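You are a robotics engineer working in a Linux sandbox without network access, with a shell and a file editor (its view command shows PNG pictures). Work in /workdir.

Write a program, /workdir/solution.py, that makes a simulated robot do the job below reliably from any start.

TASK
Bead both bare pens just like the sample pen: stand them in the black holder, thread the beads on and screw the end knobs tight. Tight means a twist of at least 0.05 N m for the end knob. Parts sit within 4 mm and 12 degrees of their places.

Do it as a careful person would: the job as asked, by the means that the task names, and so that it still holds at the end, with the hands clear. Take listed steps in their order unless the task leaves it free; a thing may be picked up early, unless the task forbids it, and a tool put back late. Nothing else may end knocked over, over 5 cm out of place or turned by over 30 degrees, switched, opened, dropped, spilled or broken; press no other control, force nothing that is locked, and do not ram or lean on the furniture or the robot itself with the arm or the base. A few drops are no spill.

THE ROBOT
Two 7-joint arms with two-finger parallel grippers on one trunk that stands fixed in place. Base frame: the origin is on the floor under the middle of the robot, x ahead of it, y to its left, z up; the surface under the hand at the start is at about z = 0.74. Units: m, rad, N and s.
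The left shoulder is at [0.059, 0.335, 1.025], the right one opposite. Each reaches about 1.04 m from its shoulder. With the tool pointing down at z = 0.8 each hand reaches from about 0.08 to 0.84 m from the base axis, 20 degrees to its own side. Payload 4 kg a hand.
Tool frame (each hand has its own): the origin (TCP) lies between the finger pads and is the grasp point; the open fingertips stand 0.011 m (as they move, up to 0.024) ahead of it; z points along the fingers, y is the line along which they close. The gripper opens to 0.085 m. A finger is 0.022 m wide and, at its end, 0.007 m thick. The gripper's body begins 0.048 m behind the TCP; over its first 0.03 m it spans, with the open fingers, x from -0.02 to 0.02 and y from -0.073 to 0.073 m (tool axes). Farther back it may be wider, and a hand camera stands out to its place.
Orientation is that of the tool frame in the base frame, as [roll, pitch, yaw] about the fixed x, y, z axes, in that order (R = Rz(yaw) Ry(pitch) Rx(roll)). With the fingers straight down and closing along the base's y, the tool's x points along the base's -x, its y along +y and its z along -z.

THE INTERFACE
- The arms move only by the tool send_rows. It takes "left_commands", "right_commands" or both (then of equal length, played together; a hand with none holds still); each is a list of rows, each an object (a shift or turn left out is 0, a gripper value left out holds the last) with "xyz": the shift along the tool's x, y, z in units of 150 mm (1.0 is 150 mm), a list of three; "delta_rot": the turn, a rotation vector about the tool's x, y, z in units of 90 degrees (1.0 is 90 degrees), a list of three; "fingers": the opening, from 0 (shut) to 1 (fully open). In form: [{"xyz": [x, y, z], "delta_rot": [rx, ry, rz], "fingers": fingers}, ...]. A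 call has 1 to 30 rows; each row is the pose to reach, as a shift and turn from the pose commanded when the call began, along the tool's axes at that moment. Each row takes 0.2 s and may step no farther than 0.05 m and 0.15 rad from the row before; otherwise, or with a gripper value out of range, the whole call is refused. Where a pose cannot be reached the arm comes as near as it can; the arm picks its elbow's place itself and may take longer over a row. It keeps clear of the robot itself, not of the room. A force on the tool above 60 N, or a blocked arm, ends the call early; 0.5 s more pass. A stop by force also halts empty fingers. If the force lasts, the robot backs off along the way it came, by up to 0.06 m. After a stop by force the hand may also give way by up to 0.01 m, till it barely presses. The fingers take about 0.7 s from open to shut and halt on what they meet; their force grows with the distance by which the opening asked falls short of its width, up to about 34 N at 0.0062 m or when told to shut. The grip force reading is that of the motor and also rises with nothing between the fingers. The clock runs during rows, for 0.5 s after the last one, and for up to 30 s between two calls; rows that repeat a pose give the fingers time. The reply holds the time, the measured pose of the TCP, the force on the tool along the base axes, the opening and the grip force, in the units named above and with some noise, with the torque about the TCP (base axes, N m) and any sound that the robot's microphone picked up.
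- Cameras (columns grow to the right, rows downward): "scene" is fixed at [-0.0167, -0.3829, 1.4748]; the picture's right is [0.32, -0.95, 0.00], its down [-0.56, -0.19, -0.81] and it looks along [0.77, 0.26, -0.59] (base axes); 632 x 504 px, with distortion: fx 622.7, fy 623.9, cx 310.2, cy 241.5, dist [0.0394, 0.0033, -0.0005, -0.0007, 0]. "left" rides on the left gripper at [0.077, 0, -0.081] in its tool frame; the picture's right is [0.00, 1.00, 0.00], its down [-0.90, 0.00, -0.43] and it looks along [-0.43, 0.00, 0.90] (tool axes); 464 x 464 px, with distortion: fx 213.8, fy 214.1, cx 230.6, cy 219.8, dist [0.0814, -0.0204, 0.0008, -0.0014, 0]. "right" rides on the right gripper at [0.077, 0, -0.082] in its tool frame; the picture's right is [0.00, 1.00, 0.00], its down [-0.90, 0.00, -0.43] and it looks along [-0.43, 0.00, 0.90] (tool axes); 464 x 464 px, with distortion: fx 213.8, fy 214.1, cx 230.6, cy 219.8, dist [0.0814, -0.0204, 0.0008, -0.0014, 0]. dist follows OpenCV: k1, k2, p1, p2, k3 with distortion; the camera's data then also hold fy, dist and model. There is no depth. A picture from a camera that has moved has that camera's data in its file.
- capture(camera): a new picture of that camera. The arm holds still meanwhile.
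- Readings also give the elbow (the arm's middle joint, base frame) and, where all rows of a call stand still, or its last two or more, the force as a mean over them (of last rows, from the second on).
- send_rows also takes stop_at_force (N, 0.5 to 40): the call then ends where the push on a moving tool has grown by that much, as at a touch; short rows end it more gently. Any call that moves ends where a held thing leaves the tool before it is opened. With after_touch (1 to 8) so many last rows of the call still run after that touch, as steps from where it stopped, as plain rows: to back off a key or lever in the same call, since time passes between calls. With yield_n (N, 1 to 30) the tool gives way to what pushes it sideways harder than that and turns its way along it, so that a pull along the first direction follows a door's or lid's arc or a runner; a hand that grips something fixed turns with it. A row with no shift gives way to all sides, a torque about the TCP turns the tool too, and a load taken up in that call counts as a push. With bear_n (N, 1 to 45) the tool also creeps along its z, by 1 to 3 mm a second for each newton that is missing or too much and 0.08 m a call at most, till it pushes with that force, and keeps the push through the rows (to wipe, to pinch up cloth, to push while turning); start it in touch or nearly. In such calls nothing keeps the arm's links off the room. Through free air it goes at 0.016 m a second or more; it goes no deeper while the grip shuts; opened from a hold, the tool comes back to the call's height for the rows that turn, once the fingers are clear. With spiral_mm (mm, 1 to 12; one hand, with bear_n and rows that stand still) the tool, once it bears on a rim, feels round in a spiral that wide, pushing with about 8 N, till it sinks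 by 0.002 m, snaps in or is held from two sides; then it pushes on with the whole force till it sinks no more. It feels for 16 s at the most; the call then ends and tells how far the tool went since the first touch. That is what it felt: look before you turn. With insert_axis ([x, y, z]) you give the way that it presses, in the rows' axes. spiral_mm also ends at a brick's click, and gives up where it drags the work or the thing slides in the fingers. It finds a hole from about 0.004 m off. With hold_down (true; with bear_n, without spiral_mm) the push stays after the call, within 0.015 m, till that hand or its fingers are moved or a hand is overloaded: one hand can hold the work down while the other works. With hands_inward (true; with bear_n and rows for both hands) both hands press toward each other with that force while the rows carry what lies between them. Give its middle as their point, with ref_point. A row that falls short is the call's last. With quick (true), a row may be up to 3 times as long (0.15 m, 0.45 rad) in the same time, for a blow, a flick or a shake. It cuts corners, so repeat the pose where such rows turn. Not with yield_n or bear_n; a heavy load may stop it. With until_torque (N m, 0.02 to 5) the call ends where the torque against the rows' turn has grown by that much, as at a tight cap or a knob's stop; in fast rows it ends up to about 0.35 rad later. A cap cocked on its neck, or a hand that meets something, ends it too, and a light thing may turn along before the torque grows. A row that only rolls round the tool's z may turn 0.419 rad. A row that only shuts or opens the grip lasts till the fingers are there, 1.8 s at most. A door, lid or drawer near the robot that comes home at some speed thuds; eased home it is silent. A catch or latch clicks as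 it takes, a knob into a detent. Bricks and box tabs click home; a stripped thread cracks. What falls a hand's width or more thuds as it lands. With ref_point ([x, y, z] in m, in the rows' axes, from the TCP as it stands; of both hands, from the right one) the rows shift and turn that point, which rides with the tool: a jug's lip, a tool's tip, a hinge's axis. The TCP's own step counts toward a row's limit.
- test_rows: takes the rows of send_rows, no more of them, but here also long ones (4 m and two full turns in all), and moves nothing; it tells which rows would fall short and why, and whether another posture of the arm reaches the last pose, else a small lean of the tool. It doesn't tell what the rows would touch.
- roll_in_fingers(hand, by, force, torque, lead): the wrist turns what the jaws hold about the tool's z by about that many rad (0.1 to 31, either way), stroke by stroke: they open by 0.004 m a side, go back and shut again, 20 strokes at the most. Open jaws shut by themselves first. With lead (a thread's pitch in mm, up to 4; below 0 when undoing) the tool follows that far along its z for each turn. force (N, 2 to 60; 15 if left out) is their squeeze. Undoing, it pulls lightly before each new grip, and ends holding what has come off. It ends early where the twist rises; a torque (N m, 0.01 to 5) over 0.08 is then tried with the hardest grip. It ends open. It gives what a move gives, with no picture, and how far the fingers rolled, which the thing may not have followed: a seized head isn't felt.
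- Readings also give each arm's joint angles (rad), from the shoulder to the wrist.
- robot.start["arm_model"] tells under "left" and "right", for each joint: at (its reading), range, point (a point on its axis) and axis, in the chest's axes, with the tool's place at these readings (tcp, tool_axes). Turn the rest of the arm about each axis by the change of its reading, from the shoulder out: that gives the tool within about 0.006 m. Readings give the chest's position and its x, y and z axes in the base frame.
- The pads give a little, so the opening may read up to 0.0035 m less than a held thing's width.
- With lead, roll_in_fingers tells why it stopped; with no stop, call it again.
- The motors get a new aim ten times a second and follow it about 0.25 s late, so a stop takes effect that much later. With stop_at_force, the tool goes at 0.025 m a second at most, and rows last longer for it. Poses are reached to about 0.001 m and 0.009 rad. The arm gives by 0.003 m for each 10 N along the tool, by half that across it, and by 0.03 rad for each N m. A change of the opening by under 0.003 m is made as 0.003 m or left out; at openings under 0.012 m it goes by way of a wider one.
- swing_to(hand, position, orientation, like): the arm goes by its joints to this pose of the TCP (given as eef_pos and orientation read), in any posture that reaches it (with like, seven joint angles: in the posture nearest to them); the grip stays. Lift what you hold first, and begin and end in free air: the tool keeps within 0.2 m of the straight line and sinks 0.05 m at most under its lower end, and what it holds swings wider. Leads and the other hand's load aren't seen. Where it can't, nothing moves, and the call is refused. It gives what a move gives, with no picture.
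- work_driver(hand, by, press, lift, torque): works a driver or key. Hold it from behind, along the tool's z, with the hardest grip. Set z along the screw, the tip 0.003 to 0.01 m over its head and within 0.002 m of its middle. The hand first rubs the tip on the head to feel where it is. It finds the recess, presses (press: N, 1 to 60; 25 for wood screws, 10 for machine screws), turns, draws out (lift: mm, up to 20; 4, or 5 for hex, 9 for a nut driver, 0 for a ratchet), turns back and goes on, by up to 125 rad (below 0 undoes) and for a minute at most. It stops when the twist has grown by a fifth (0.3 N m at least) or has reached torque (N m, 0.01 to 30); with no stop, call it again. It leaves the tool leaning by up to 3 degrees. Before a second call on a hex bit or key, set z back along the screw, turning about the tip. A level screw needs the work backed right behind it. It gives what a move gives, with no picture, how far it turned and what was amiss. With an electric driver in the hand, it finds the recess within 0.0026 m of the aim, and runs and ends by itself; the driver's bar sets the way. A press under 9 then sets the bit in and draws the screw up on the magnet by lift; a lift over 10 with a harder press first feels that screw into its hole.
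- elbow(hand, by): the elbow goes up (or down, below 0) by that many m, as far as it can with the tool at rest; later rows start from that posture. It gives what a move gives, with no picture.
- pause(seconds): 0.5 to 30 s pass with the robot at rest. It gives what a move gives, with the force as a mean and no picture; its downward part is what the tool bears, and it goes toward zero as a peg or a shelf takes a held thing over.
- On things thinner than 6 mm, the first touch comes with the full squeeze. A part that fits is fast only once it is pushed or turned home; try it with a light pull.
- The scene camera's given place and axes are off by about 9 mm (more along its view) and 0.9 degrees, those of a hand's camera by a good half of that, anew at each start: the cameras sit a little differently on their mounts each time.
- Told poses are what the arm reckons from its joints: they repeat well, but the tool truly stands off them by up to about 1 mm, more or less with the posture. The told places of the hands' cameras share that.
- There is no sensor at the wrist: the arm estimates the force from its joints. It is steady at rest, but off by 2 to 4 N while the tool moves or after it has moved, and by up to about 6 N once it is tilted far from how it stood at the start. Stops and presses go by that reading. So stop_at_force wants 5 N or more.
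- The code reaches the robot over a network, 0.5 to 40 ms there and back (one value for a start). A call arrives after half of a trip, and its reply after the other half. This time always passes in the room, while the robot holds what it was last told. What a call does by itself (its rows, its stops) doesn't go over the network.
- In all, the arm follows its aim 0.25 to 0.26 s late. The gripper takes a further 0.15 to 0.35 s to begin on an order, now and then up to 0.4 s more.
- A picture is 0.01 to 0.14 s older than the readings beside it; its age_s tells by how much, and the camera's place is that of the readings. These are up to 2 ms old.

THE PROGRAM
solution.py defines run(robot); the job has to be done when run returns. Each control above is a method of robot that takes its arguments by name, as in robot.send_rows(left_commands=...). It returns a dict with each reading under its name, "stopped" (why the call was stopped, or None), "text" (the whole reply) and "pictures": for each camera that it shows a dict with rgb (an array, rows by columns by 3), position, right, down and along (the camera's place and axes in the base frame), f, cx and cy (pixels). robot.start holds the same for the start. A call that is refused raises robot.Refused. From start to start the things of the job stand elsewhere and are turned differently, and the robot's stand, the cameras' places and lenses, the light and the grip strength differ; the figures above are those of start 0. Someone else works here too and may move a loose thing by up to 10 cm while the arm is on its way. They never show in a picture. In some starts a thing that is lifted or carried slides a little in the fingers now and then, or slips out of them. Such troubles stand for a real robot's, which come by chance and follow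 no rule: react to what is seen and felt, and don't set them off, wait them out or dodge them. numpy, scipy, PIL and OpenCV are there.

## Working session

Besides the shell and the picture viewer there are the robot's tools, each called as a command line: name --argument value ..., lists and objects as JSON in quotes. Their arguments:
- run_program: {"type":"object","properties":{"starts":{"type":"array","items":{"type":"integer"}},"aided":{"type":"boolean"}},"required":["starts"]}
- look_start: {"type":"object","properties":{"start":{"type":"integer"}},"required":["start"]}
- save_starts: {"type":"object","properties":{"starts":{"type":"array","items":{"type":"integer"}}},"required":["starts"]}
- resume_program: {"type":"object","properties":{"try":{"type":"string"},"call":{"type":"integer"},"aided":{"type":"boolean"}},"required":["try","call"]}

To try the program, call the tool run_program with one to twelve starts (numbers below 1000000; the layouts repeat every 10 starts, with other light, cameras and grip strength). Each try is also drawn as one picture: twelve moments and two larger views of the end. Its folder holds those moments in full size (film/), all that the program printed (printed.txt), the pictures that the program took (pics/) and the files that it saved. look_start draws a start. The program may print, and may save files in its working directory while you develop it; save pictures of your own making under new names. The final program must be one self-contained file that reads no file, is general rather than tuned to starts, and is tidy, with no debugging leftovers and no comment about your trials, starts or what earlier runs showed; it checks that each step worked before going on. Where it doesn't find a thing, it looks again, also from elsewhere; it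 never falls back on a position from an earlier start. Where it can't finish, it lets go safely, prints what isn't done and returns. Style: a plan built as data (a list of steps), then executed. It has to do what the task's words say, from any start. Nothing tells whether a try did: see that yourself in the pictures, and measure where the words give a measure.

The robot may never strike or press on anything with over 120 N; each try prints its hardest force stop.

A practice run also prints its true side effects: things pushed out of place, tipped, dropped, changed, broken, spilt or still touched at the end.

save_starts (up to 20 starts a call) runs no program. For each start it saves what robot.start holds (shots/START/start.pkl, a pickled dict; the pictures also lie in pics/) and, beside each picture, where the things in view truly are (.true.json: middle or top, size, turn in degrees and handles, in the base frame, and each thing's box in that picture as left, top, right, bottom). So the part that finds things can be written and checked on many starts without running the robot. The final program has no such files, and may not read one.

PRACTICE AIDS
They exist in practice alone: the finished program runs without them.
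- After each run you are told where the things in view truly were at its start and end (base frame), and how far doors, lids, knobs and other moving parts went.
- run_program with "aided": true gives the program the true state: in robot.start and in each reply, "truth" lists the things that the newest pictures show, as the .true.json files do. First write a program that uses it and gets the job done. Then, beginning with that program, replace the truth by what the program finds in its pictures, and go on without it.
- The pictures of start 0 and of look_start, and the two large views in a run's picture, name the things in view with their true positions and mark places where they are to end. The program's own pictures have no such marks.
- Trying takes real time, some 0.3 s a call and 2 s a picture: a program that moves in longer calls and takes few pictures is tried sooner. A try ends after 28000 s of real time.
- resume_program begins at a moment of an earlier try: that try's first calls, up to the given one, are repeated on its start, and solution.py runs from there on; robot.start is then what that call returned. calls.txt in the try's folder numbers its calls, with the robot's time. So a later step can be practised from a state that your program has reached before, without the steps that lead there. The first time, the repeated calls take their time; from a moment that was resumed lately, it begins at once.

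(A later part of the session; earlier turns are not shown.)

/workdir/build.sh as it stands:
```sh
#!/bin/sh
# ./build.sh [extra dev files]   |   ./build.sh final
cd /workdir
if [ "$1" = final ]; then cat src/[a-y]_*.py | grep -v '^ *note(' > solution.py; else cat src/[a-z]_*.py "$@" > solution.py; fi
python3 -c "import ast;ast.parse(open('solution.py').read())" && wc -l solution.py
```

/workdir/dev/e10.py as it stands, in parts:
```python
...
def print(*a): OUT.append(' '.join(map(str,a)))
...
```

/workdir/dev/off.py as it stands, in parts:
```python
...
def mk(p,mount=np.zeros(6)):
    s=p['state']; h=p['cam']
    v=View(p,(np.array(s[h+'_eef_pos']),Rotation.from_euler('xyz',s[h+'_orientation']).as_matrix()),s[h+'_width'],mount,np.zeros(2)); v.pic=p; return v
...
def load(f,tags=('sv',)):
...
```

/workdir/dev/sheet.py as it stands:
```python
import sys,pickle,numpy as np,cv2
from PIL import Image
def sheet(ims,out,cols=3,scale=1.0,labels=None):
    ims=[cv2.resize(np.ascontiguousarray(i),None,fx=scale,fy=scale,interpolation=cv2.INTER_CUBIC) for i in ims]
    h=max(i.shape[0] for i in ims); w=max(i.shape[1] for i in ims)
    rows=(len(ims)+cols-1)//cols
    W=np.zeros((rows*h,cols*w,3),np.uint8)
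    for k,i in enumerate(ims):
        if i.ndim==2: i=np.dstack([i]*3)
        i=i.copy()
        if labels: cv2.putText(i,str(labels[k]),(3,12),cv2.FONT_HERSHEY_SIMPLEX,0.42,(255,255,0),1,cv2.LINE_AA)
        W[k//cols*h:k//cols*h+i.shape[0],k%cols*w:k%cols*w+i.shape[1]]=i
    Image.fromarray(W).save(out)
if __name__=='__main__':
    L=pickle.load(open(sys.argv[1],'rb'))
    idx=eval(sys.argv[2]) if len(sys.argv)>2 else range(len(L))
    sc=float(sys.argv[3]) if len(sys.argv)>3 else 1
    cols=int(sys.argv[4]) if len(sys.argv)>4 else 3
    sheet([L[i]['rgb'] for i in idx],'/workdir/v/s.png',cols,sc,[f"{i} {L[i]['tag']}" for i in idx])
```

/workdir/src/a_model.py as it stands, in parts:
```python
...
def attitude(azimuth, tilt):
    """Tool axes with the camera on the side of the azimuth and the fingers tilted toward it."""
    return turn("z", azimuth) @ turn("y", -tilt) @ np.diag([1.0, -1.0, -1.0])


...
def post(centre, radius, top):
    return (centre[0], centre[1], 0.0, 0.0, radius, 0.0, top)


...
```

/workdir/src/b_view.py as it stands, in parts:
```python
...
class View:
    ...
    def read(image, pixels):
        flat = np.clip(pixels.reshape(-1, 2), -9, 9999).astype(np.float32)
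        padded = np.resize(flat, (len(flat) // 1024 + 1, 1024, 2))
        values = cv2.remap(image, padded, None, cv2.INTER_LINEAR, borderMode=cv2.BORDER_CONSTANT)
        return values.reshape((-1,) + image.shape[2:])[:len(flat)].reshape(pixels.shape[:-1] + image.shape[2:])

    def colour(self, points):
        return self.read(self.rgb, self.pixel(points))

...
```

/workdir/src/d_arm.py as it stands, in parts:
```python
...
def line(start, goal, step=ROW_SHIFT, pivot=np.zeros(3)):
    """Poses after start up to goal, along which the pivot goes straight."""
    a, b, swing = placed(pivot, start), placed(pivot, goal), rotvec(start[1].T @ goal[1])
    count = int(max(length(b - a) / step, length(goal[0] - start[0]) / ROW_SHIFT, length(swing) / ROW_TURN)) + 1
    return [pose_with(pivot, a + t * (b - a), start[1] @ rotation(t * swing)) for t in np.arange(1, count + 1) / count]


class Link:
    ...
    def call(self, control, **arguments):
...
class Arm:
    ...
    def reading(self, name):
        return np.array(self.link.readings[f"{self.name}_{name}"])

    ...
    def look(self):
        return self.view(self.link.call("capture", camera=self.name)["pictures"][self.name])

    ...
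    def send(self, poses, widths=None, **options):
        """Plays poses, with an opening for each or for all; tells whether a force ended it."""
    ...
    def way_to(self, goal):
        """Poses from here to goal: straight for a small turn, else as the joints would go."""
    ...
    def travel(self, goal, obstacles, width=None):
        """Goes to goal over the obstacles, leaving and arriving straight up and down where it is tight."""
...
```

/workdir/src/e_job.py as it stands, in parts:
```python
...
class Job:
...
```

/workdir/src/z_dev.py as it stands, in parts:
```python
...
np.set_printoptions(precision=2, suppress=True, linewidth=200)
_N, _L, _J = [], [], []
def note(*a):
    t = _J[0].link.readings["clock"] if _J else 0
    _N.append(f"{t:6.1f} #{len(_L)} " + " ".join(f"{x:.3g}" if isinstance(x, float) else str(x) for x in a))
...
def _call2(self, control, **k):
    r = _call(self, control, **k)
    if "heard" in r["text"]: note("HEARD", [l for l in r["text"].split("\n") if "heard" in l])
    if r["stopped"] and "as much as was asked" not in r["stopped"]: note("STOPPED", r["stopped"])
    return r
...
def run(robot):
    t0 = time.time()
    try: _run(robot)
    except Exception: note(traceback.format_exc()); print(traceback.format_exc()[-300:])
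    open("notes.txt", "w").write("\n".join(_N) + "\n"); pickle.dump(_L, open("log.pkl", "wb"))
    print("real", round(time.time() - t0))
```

View /workdir/runs/017_start0/film.png

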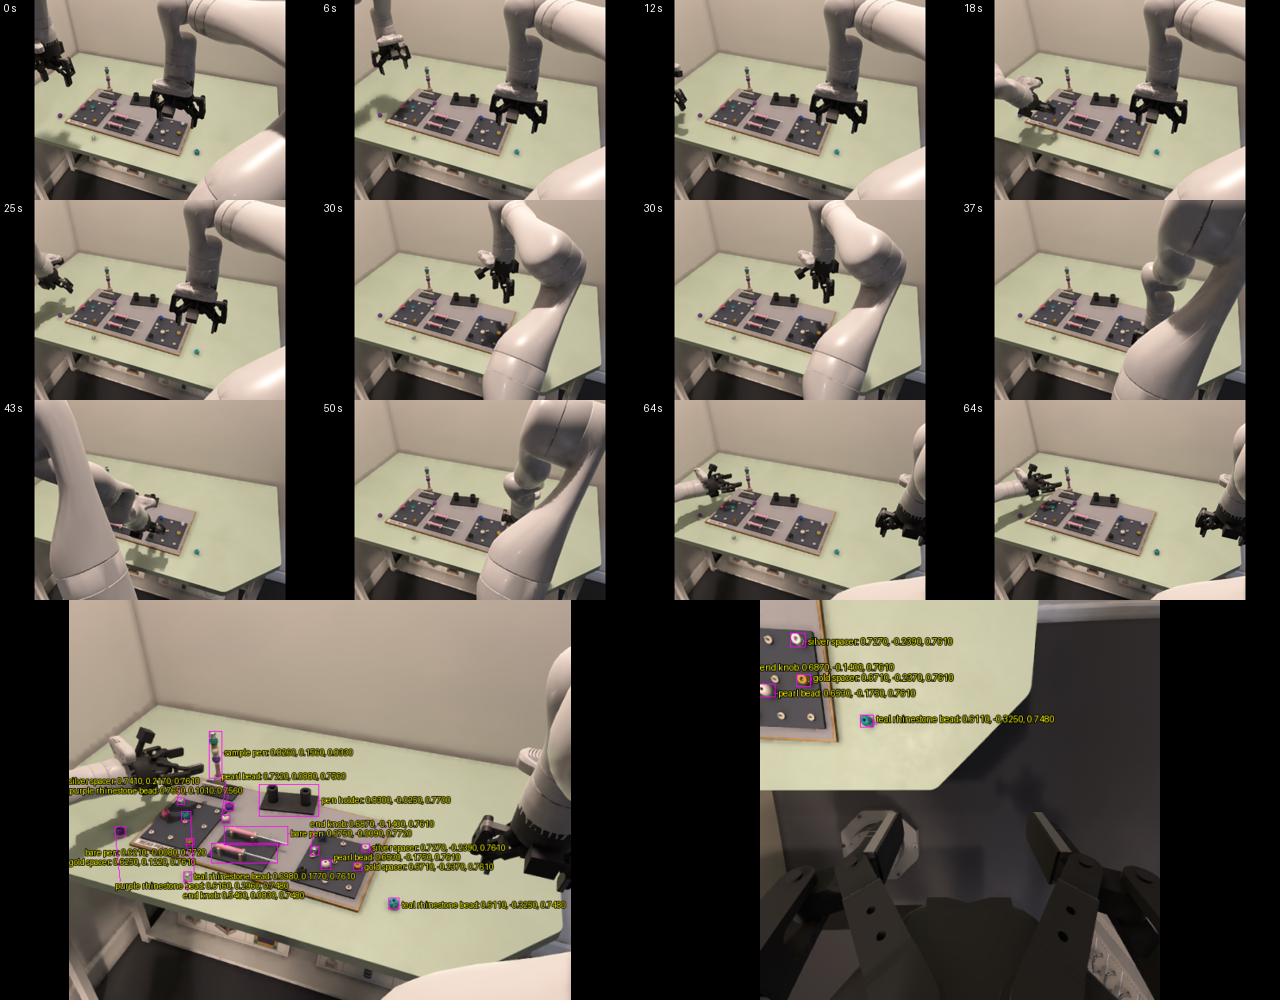

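```bash
cd /workdir && ls runs/017_start0 runs/017_start0/film; cat >> dev/off.py <<'E'
def rd(run):
    L=pickle.load(open(f'/workdir/runs/{run}/log.pkl','rb'))
    for p in L: p['rgb']=cv2.imdecode(p['png'],1)
    return L
def vw(p):
    v=mk(p,p['mount']); v.white=p['white']; return v
E
python3 - <<'E'
exec(open('/workdir/dev/off.py').read())
L=rd('017_start0')
for i,p in enumerate(L):
    s=p['state']; h=p['cam']; print(i,h,np.array(s[h+'_eef_pos']),np.array(s[h+'_elbow']),np.degrees(s[h+'_joint angles']).round())
sheet([p['rgb'] for p in L[:12]],'/workdir/v/s.png',4,0.7,[f"{i} {p['cam']}" for i,p in enumerate(L[:12])])
E
```

```text
runs/017_start0:
calls.txt
film
film.png
log.pkl
notes.txt
pics
printed.txt
solution.py

runs/017_start0/film:
00_0s.png
01_6s.png
02_12s.png
03_18s.png
04_25s.png
05_30s.png
06_30s.png
07_37s.png
08_43s.png
09_50s.png
10_64s.png
11_64s.png
0 left [0.52  0.157 1.024] [0.282 0.358 1.381] [ -5.  33. -45.  76.  23.  81. 141.]
1 right [ 0.469 -0.275  1.018] [ 0.255 -0.503  1.355] [-39.  39. -83.  92.  39.  84. 134.]
2 left [0.695 0.224 0.957] [0.399 0.33  1.275] [  1.  54. -27.  41.  22.  88. 111.]
3 left [0.639 0.265 0.89 ] [0.339 0.402 1.331] [-13.  43. -23.  77.   2.  56.  66.]
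4 left [0.534 0.328 0.86 ] [0.279 0.327 1.384] [  2.  31.   3. 102.  -3.  42.   3.]
5 left [0.527 0.188 0.86 ] [0.274 0.252 1.378] [ 21.  33.   5.  99.  -1.  43. -16.]
6 left [0.519 0.048 0.862] [0.274 0.18  1.355] [ 36.  38.   6.  88.  -1.  50. -31.]
7 left [0.587 0.138 0.847] [0.233 0.145 1.361] [ 48.  37.  28. 116.  11.   0. -41.]
8 left [0.673 0.039 0.85 ] [0.316 0.188 1.327] [ 30.  44.   3.  88.  14.  20. -26.]
9 left [0.635 0.121 0.879] [0.304 0.18  1.333] [ 33.  43.  13.  78.   3.  50. -51.]
10 left [0.687 0.312 0.842] [0.334 0.337 1.344] [-0. 41. -3. 94.  8. 21. -9.]
11 right [ 0.676 -0.234  0.957] [ 0.404 -0.392  1.259] [ -9.  57. -56.  48.  44.  90. 101.]
12 right [ 0.616 -0.275  0.891] [ 0.331 -0.49   1.304] [-29.  49. -52.  82.  28.  57.  48.]
13 right [ 0.5   -0.332  0.861] [ 0.26  -0.405  1.387] [-19.  31. -26. 108.  20.  41. -18.]
14 right [ 0.507 -0.191  0.86 ] [ 0.288 -0.324  1.379] [  3.  33. -23. 103.  21.  43. -37.]
15 right [ 0.513 -0.051  0.861] [ 0.316 -0.244  1.348] [ 20.  40. -22.  88.  22.  52. -50.]
16 right [ 0.572 -0.143  0.847] [ 0.218 -0.131  1.361] [ 53.  37.  34. 119.  58.  -3. -89.]
17 right [ 0.668 -0.054  0.849] [ 0.345 -0.253  1.325] [ 16.  45. -18.  90.  49.  24. -52.]
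18 right [ 0.62  -0.133  0.881] [ 0.327 -0.255  1.341] [ 17.  41. -15.  81.  28.  52. -69.]
19 right [ 0.654 -0.328  0.841] [ 0.319 -0.399  1.35 ] [-14.  40. -21. 101.  41.  20. -36.]
```

View /workdir/v/s.png

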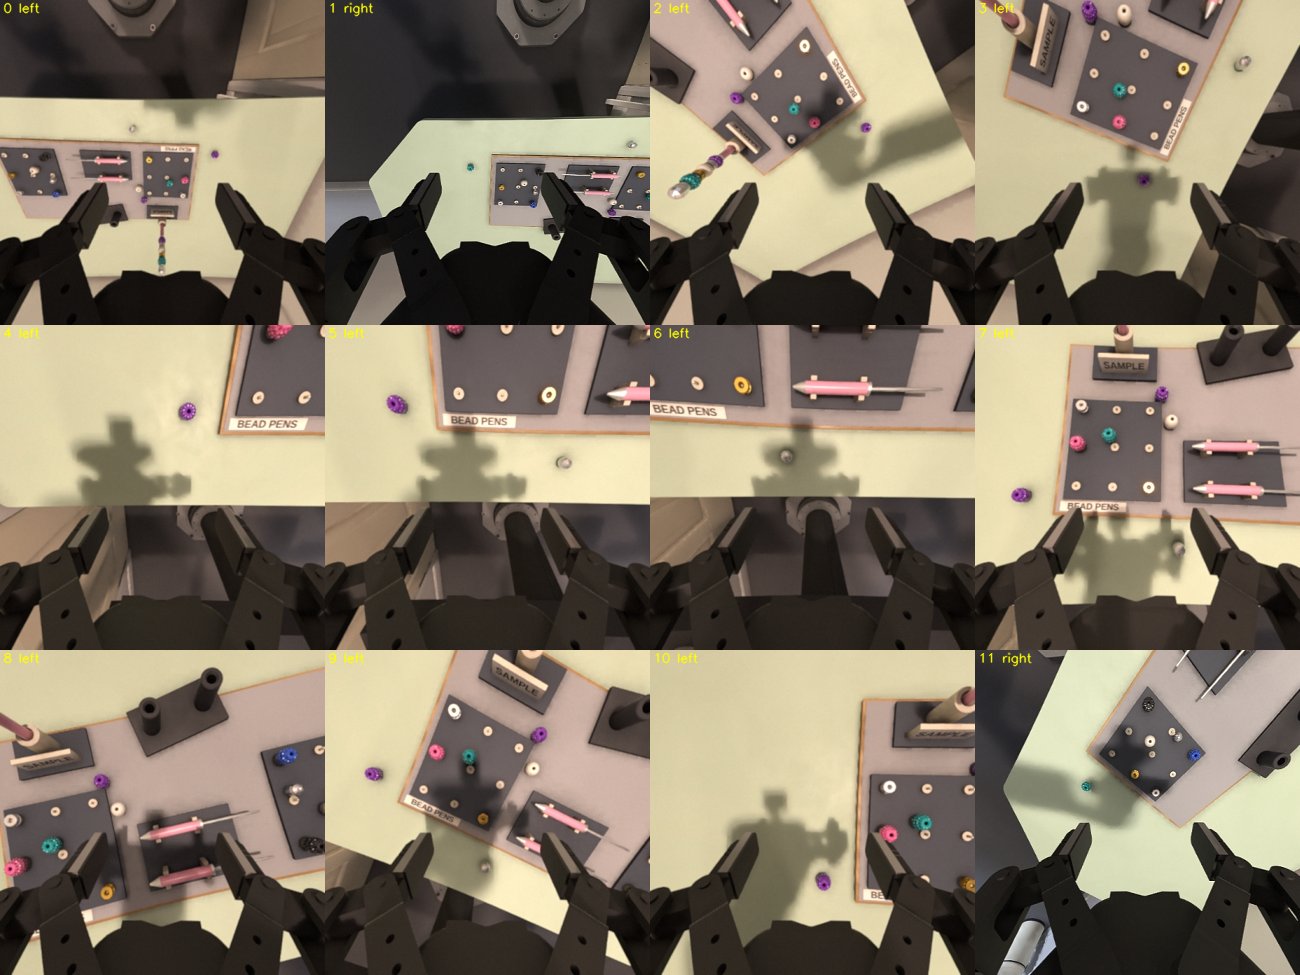

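```bash
cd /workdir && ls shots; python3 - <<'E'
exec(open('/workdir/dev/off.py').read())
ims=[];lab=[]
for s in range(10):
    d=pickle.load(open(f'/workdir/shots/{s}/start.pkl','rb'))
    ims.append(d['pictures']['left']['rgb']); lab.append(f"{s} {np.round(d['left_eef_pos'],2)}")
    ims.append(d['pictures']['right']['rgb']); lab.append(f"{s} {np.round(d['right_eef_pos'],2)}")
ims=[np.clip(255*(i/255.)**0.6,0,255).astype(np.uint8) for i in ims]
sheet(ims,'/workdir/v/s.png',5,0.65,lab)
E
```

```text
0
1
10
11
12
13
14
15
16
17
18
19
2
3
4
5
6
7
8
9
```

View /workdir/v/s.png

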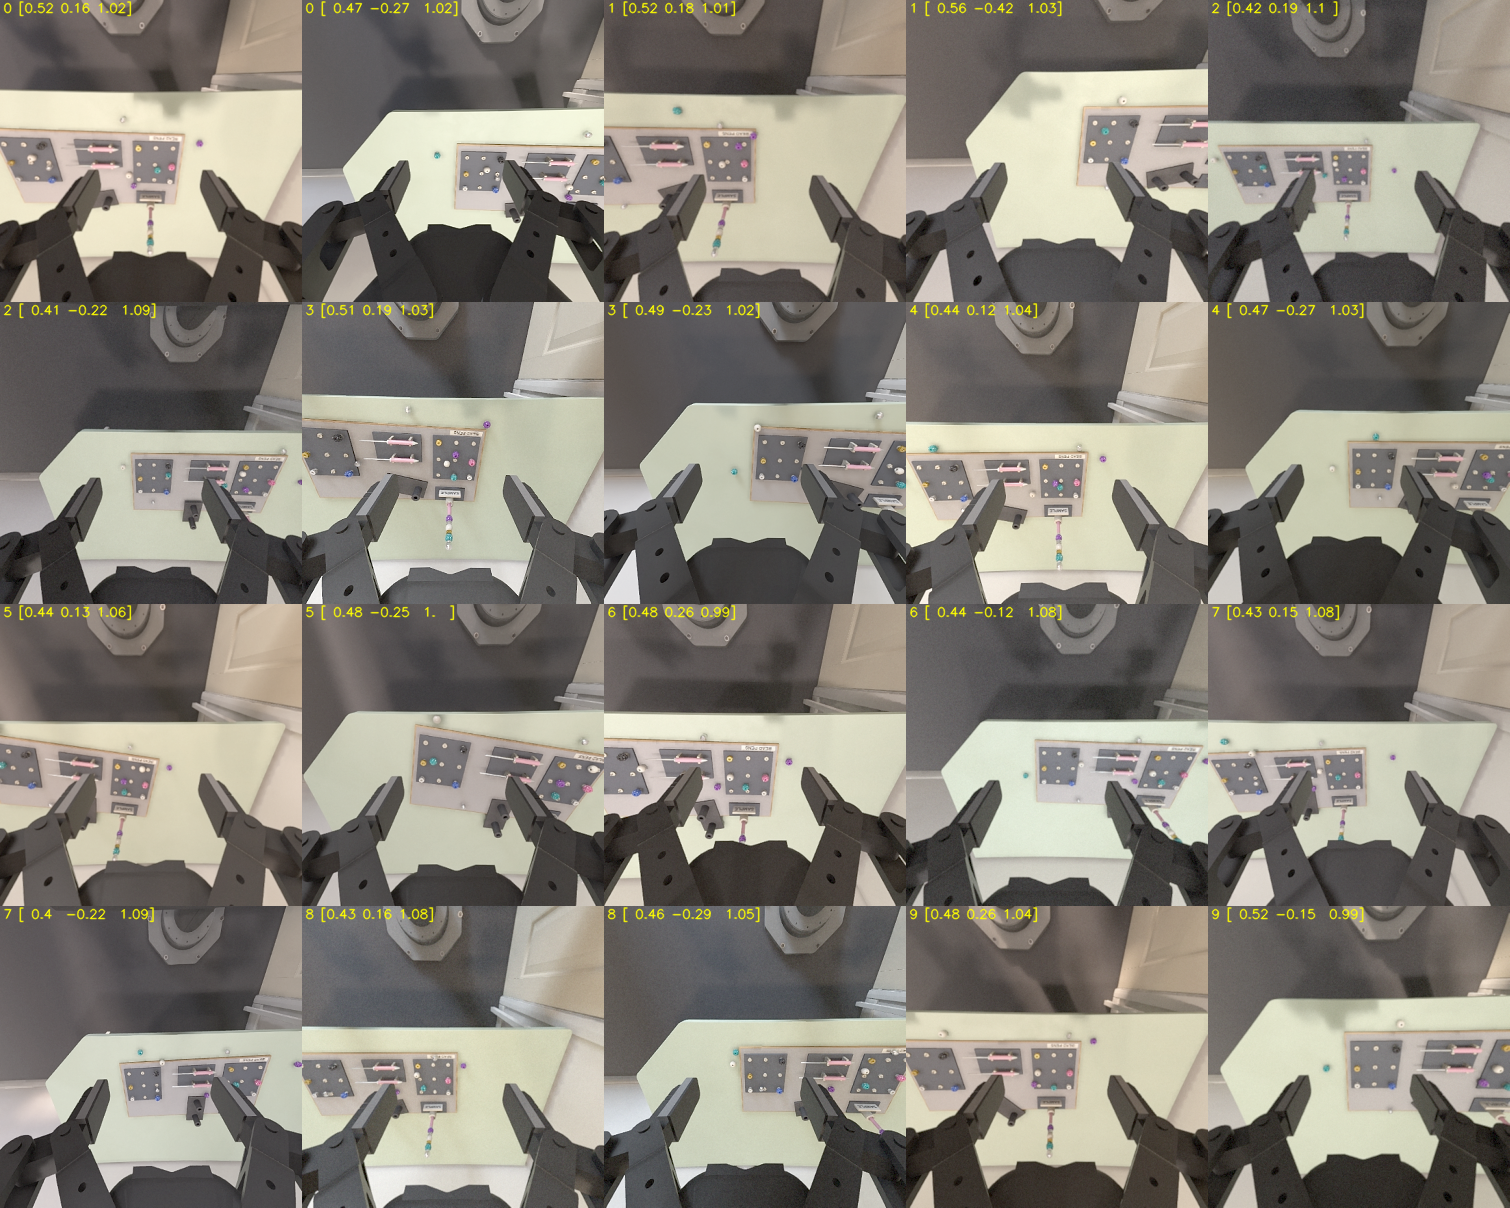

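```bash
cd /workdir && python3 - <<'E'
exec(open('/workdir/dev/off.py').read())
ims=[];lab=[]
for s in (0,2,3,4,5,6,7,8,9,1):
    d=pickle.load(open(f'/workdir/shots/{s}/start.pkl','rb'))
    p=dict(d['pictures']['left'],cam='left',state=d); v=mk(p)
    xs=np.arange(1.3,-0.3,-0.005); ys=np.arange(1.1,0,-0.005)
    for z in (0,0.74):
        P=np.stack(np.meshgrid(xs,ys,[z],indexing='ij'),-1)[:,:,0]
        im=np.clip(255*(v.colour(P)/255)**0.6,0,255).astype(np.uint8)
        for y in np.arange(0.1,1.1,0.1): im[::4,int(round((1.1-y)/0.005))]=(255,0,0) if abs(y-0.5)<.01 else (0,0,255)
        for x in np.arange(0,1.3,0.2): im[int(round((1.3-x)/0.005)),::4]=(255,0,0) if abs(x)<.01 else (0,0,255)
        ims.append(im); lab.append(f"{s} z={z}")
sheet(ims,'/workdir/v/s.png',7,1,lab)
E
```

```text
(no output)
```

View /workdir/v/s.png

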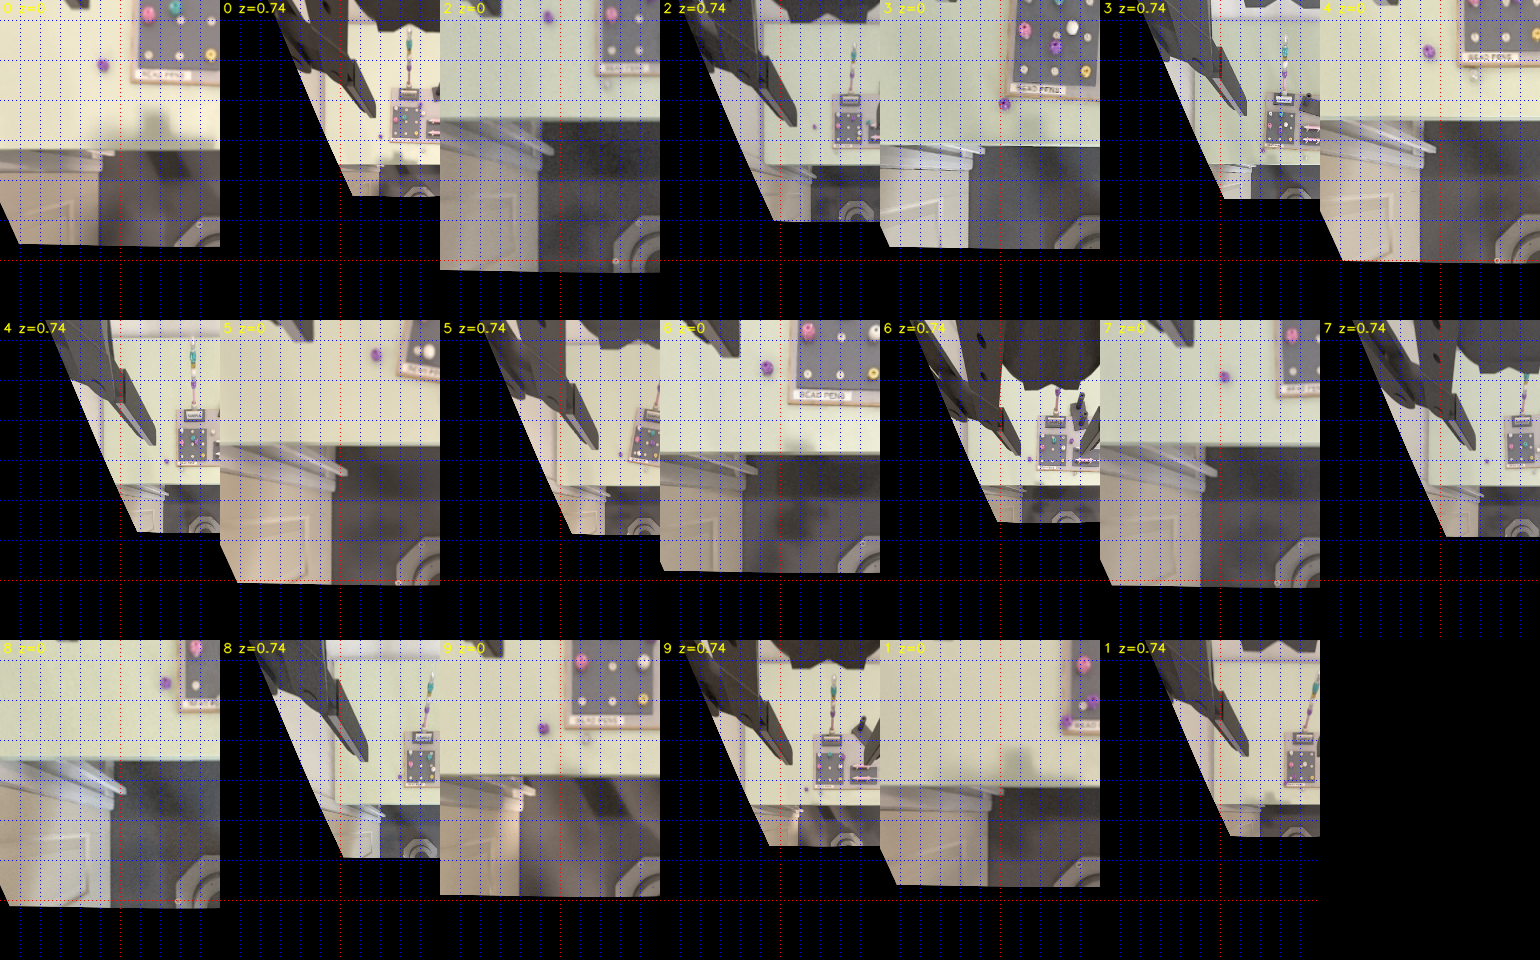

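```bash
cd /workdir && python3 - <<'E'
s=open('src/z_dev.py').read()
s=s.replace("_N, _L, _J = [], [], []","_N, _L, _J, _C = [], [], [], []")
s=s.replace("""    if "heard" in r["text"]""","""    _C.append((control, k, {a: x for a, x in r.items() if a not in ("pictures", "arm_model", "truth")}))
    if "heard" in r["text"]""")
s=s.replace("""pickle.dump(_L, open("log.pkl", "wb"))""","""pickle.dump(_L, open("log.pkl", "wb")); pickle.dump((_J[0].link.robot.start, _C), open("calls.pkl", "wb"))""")
open('src/z_dev.py','w').write(s)
E
cat > dev/x2.py <<'E'
def _run(robot):
    job=Job(robot); L,R=job.arms; fl=[post((0,0),9,0.93)]
    def slow(arm,goal,n=1):
        way=arm.way_to(goal); P=[p for a,b in zip(way,way[1:]) for p in line(a,b)]
        for i in range(0,len(P),n): arm.send(P[i:i+n])
    R.travel((np.array([0.6,-0.6,1.1]),attitude(-80,75)),fl); R.look()
    R.travel((np.array([0.45,-0.7,1.1]),attitude(-130,75)),fl); R.look()
    R.travel((np.array([0.75,-0.5,1.1]),attitude(-30,75)),fl); R.look()
    R.travel((np.array([0.5,-0.5,1.05]),attitude(0,15)),fl)
    for goal in [((0.74,-0.2,1.0),(25,80)),((0.5,-0.45,1.05),(0,15)),((0.8,-0.05,1.0),(35,72)),((0.8,-0.05,1.0),(-10,39)),((0.8,-0.05,1.0),(70,39)),((0.7,-0.1,1.0),(-50,60)),((0.65,-0.1,1.0),(92,-30)),((0.82,-0.05,1.0),(20,60))]:
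        slow(R,(np.array(goal[0]),attitude(*goal[1])))
        note(goal,R.reading("elbow"),np.degrees(R.reading("joint angles")))
    for by in (0.3,-0.1,0.3):
        r=job.link.call("elbow",hand="right",by=by); note(r["text"][:300]); note(R.reading("elbow"),np.degrees(R.reading("joint angles")))
        R.send([R.pose]*10); note(R.reading("elbow"),np.degrees(R.reading("joint angles")))
    R.travel((np.array([0.5,-0.5,1.05]),attitude(0,15)),fl)
    L.travel((np.array([0.6,0.2,1.15]),attitude(60,50)),fl); L.look()
    L.travel((np.array([0.55,0.25,1.2]),attitude(100,70)),fl); L.look()
E
./build.sh dev/x2.py
```

```text
1682 solution.py
```

run_program --starts '[9]' --aided true

```text
start 9: the program ran to its end; ended at 105 s after 104 calls; force stops 0; side effects: none; picture: runs/018_start9/film.png
truly, at the start (base frame, m): pen holder middle [0.812, 0.082, 0.77], turned 42.0 degrees; bare pen middle [0.595, 0.075, 0.772], turned 0.0 degrees; purple rhinestone bead middle [0.699, 0.19, 0.761], turned 102.0 degrees; silver spacer middle [0.709, 0.303, 0.761], turned 180.0 degrees; pearl bead middle [0.535, -0.047, 0.748], turned -91.0 degrees; gold spacer middle [0.595, 0.205, 0.761], turned 180.0 degrees; teal rhinestone bead middle [0.66, -0.239, 0.748], turned -151.0 degrees; bare pen middle [0.65, 0.075, 0.772], turned 0.0 degrees; purple rhinestone bead middle [0.554, 0.368, 0.748], turned -80.0 degrees; silver spacer middle [0.709, -0.153, 0.761], turned 180.0 degrees; pearl bead middle [0.652, 0.205, 0.765], turned 180.0 degrees; gold spacer middle [0.652, -0.153, 0.761], turned 180.0 degrees; teal rhinestone bead middle [0.709, 0.254, 0.765], turned 180.0 degrees; end knob middle [0.814, -0.049, 0.756], turned 23.0 degrees; end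 knob middle [0.537, 0.297, 0.748], turned 127.0 degrees; black rhinestone bead middle [0.595, -0.055, 0.765], turned 180.0 degrees
truly, at the end (base frame, m): pen holder middle [0.812, 0.082, 0.77], turned 42.0 degrees; bare pen middle [0.595, 0.075, 0.772], turned 0.0 degrees; purple rhinestone bead middle [0.699, 0.19, 0.761], turned 102.0 degrees; silver spacer middle [0.709, 0.303, 0.761], turned 180.0 degrees; pearl bead middle [0.535, -0.047, 0.748], turned -91.0 degrees; gold spacer middle [0.595, 0.205, 0.761], turned 180.0 degrees; teal rhinestone bead middle [0.66, -0.239, 0.748], turned -151.0 degrees; bare pen middle [0.65, 0.075, 0.772], turned 0.0 degrees; purple rhinestone bead middle [0.554, 0.368, 0.748], turned -80.0 degrees; silver spacer middle [0.709, -0.153, 0.761], turned 180.0 degrees; pearl bead middle [0.652, 0.205, 0.765], turned 180.0 degrees; gold spacer middle [0.652, -0.153, 0.761], turned 180.0 degrees; teal rhinestone bead middle [0.709, 0.254, 0.765], turned 180.0 degrees; end knob middle [0.814, -0.049, 0.756], turned 23.0 degrees; end knob middle [0.537, 0.297, 0.748], turned 127.0 degrees; blue rhinestone bead middle [0.709, -0.055, 0.765], turned 180.0 degrees
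^^^^^^^^^^^^^^^^^
  File "solution.py", line 1668, in slow
    way=arm.way_to(goal); P=[p for a,b in zip(way,way[1:]) for p in line(a,b)]
  File "solution.py", line 919, in way_to
    raise Trouble(f"the {self.name} arm cannot reach that far")
<run_path>.Trouble: the right arm cannot reach that far

real 63
```

```bash
cd /workdir && grep -v '^ ' runs/018_start9/notes.txt | head; head -9 runs/018_start9/notes.txt | cut -c1-200; python3 - <<'E'
exec(open('/workdir/dev/off.py').read())
L=rd('018_start9')
sheet([np.clip(255*(p['rgb']/255.)**0.7,0,255).astype(np.uint8) for p in L],'/workdir/v/s.png',3,1,[f"{i} {p['cam']}" for i,p in enumerate(L)])
st,C=pickle.load(open('/workdir/runs/018_start9/calls.pkl','rb'))
print(np.degrees(st['right_joint angles']).round())
t=0
for c,k,r in C:
    if c=='send_rows':
        print(len(k['right_commands']),round(r['clock']-t,2),np.array(r['right_eef_pos']),np.array(r['right_elbow']),np.degrees(r['right_joint angles']).round())
    t=r['clock']
E
```

```text
<run_path>.Trouble: the right arm cannot reach that far

  39.2 #3 ((0.74, -0.2, 1.0), (25, 80)) [ 0.34 -0.5   1.29] [-30.6   52.48 -46.58 113.79  17.42 -44.98  27.27]
  49.1 #3 ((0.5, -0.45, 1.05), (0, 15)) [ 0.12 -0.45  1.42] [-61.31  19.08 -57.58  94.31  16.39  60.91   1.09]
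  62.9 #3 ((0.8, -0.05, 1.0), (35, 72)) [ 0.36 -0.33  1.32] [  0.4   46.7  -19.71  91.5   33.29 -27.1   -9.68]
  72.0 #3 ((0.8, -0.05, 1.0), (-10, 39)) [ 0.33 -0.16  1.3 ] [ 32.6   49.9    7.39  50.31  23.49  50.88 -49.62]
  83.6 #3 ((0.8, -0.05, 1.0), (70, 39)) [ 0.43 -0.33  1.22] [  0.97  63.31 -35.98  27.67  -0.29  70.59  57.41]
 104.9 #3 ((0.7, -0.1, 1.0), (-50, 60)) [ 0.28 -0.06  1.26] [  51.91   55.81   22.4    56.49   43.72   74.03 -103.19]
 104.9 #3 Traceback (most recent call last):
  File "solution.py", line 1661, in run
    try: _run(robot)
[ -2.  34. -41.  78.  22.  76. 141.]
30 6.6 [ 0.793 -0.455  1.079] [ 0.357 -0.486  1.279] [-26.  54. -59.  93. -47. -79.  71.]
10 2.5 [ 0.6   -0.599  1.101] [ 0.317 -0.458  1.332] [ -25.   44.  -47.   92.  -79. -101.   55.]Traceback (most recent call last):
  File "<stdin>", line 10, in <module>
KeyError: 'clock'
```

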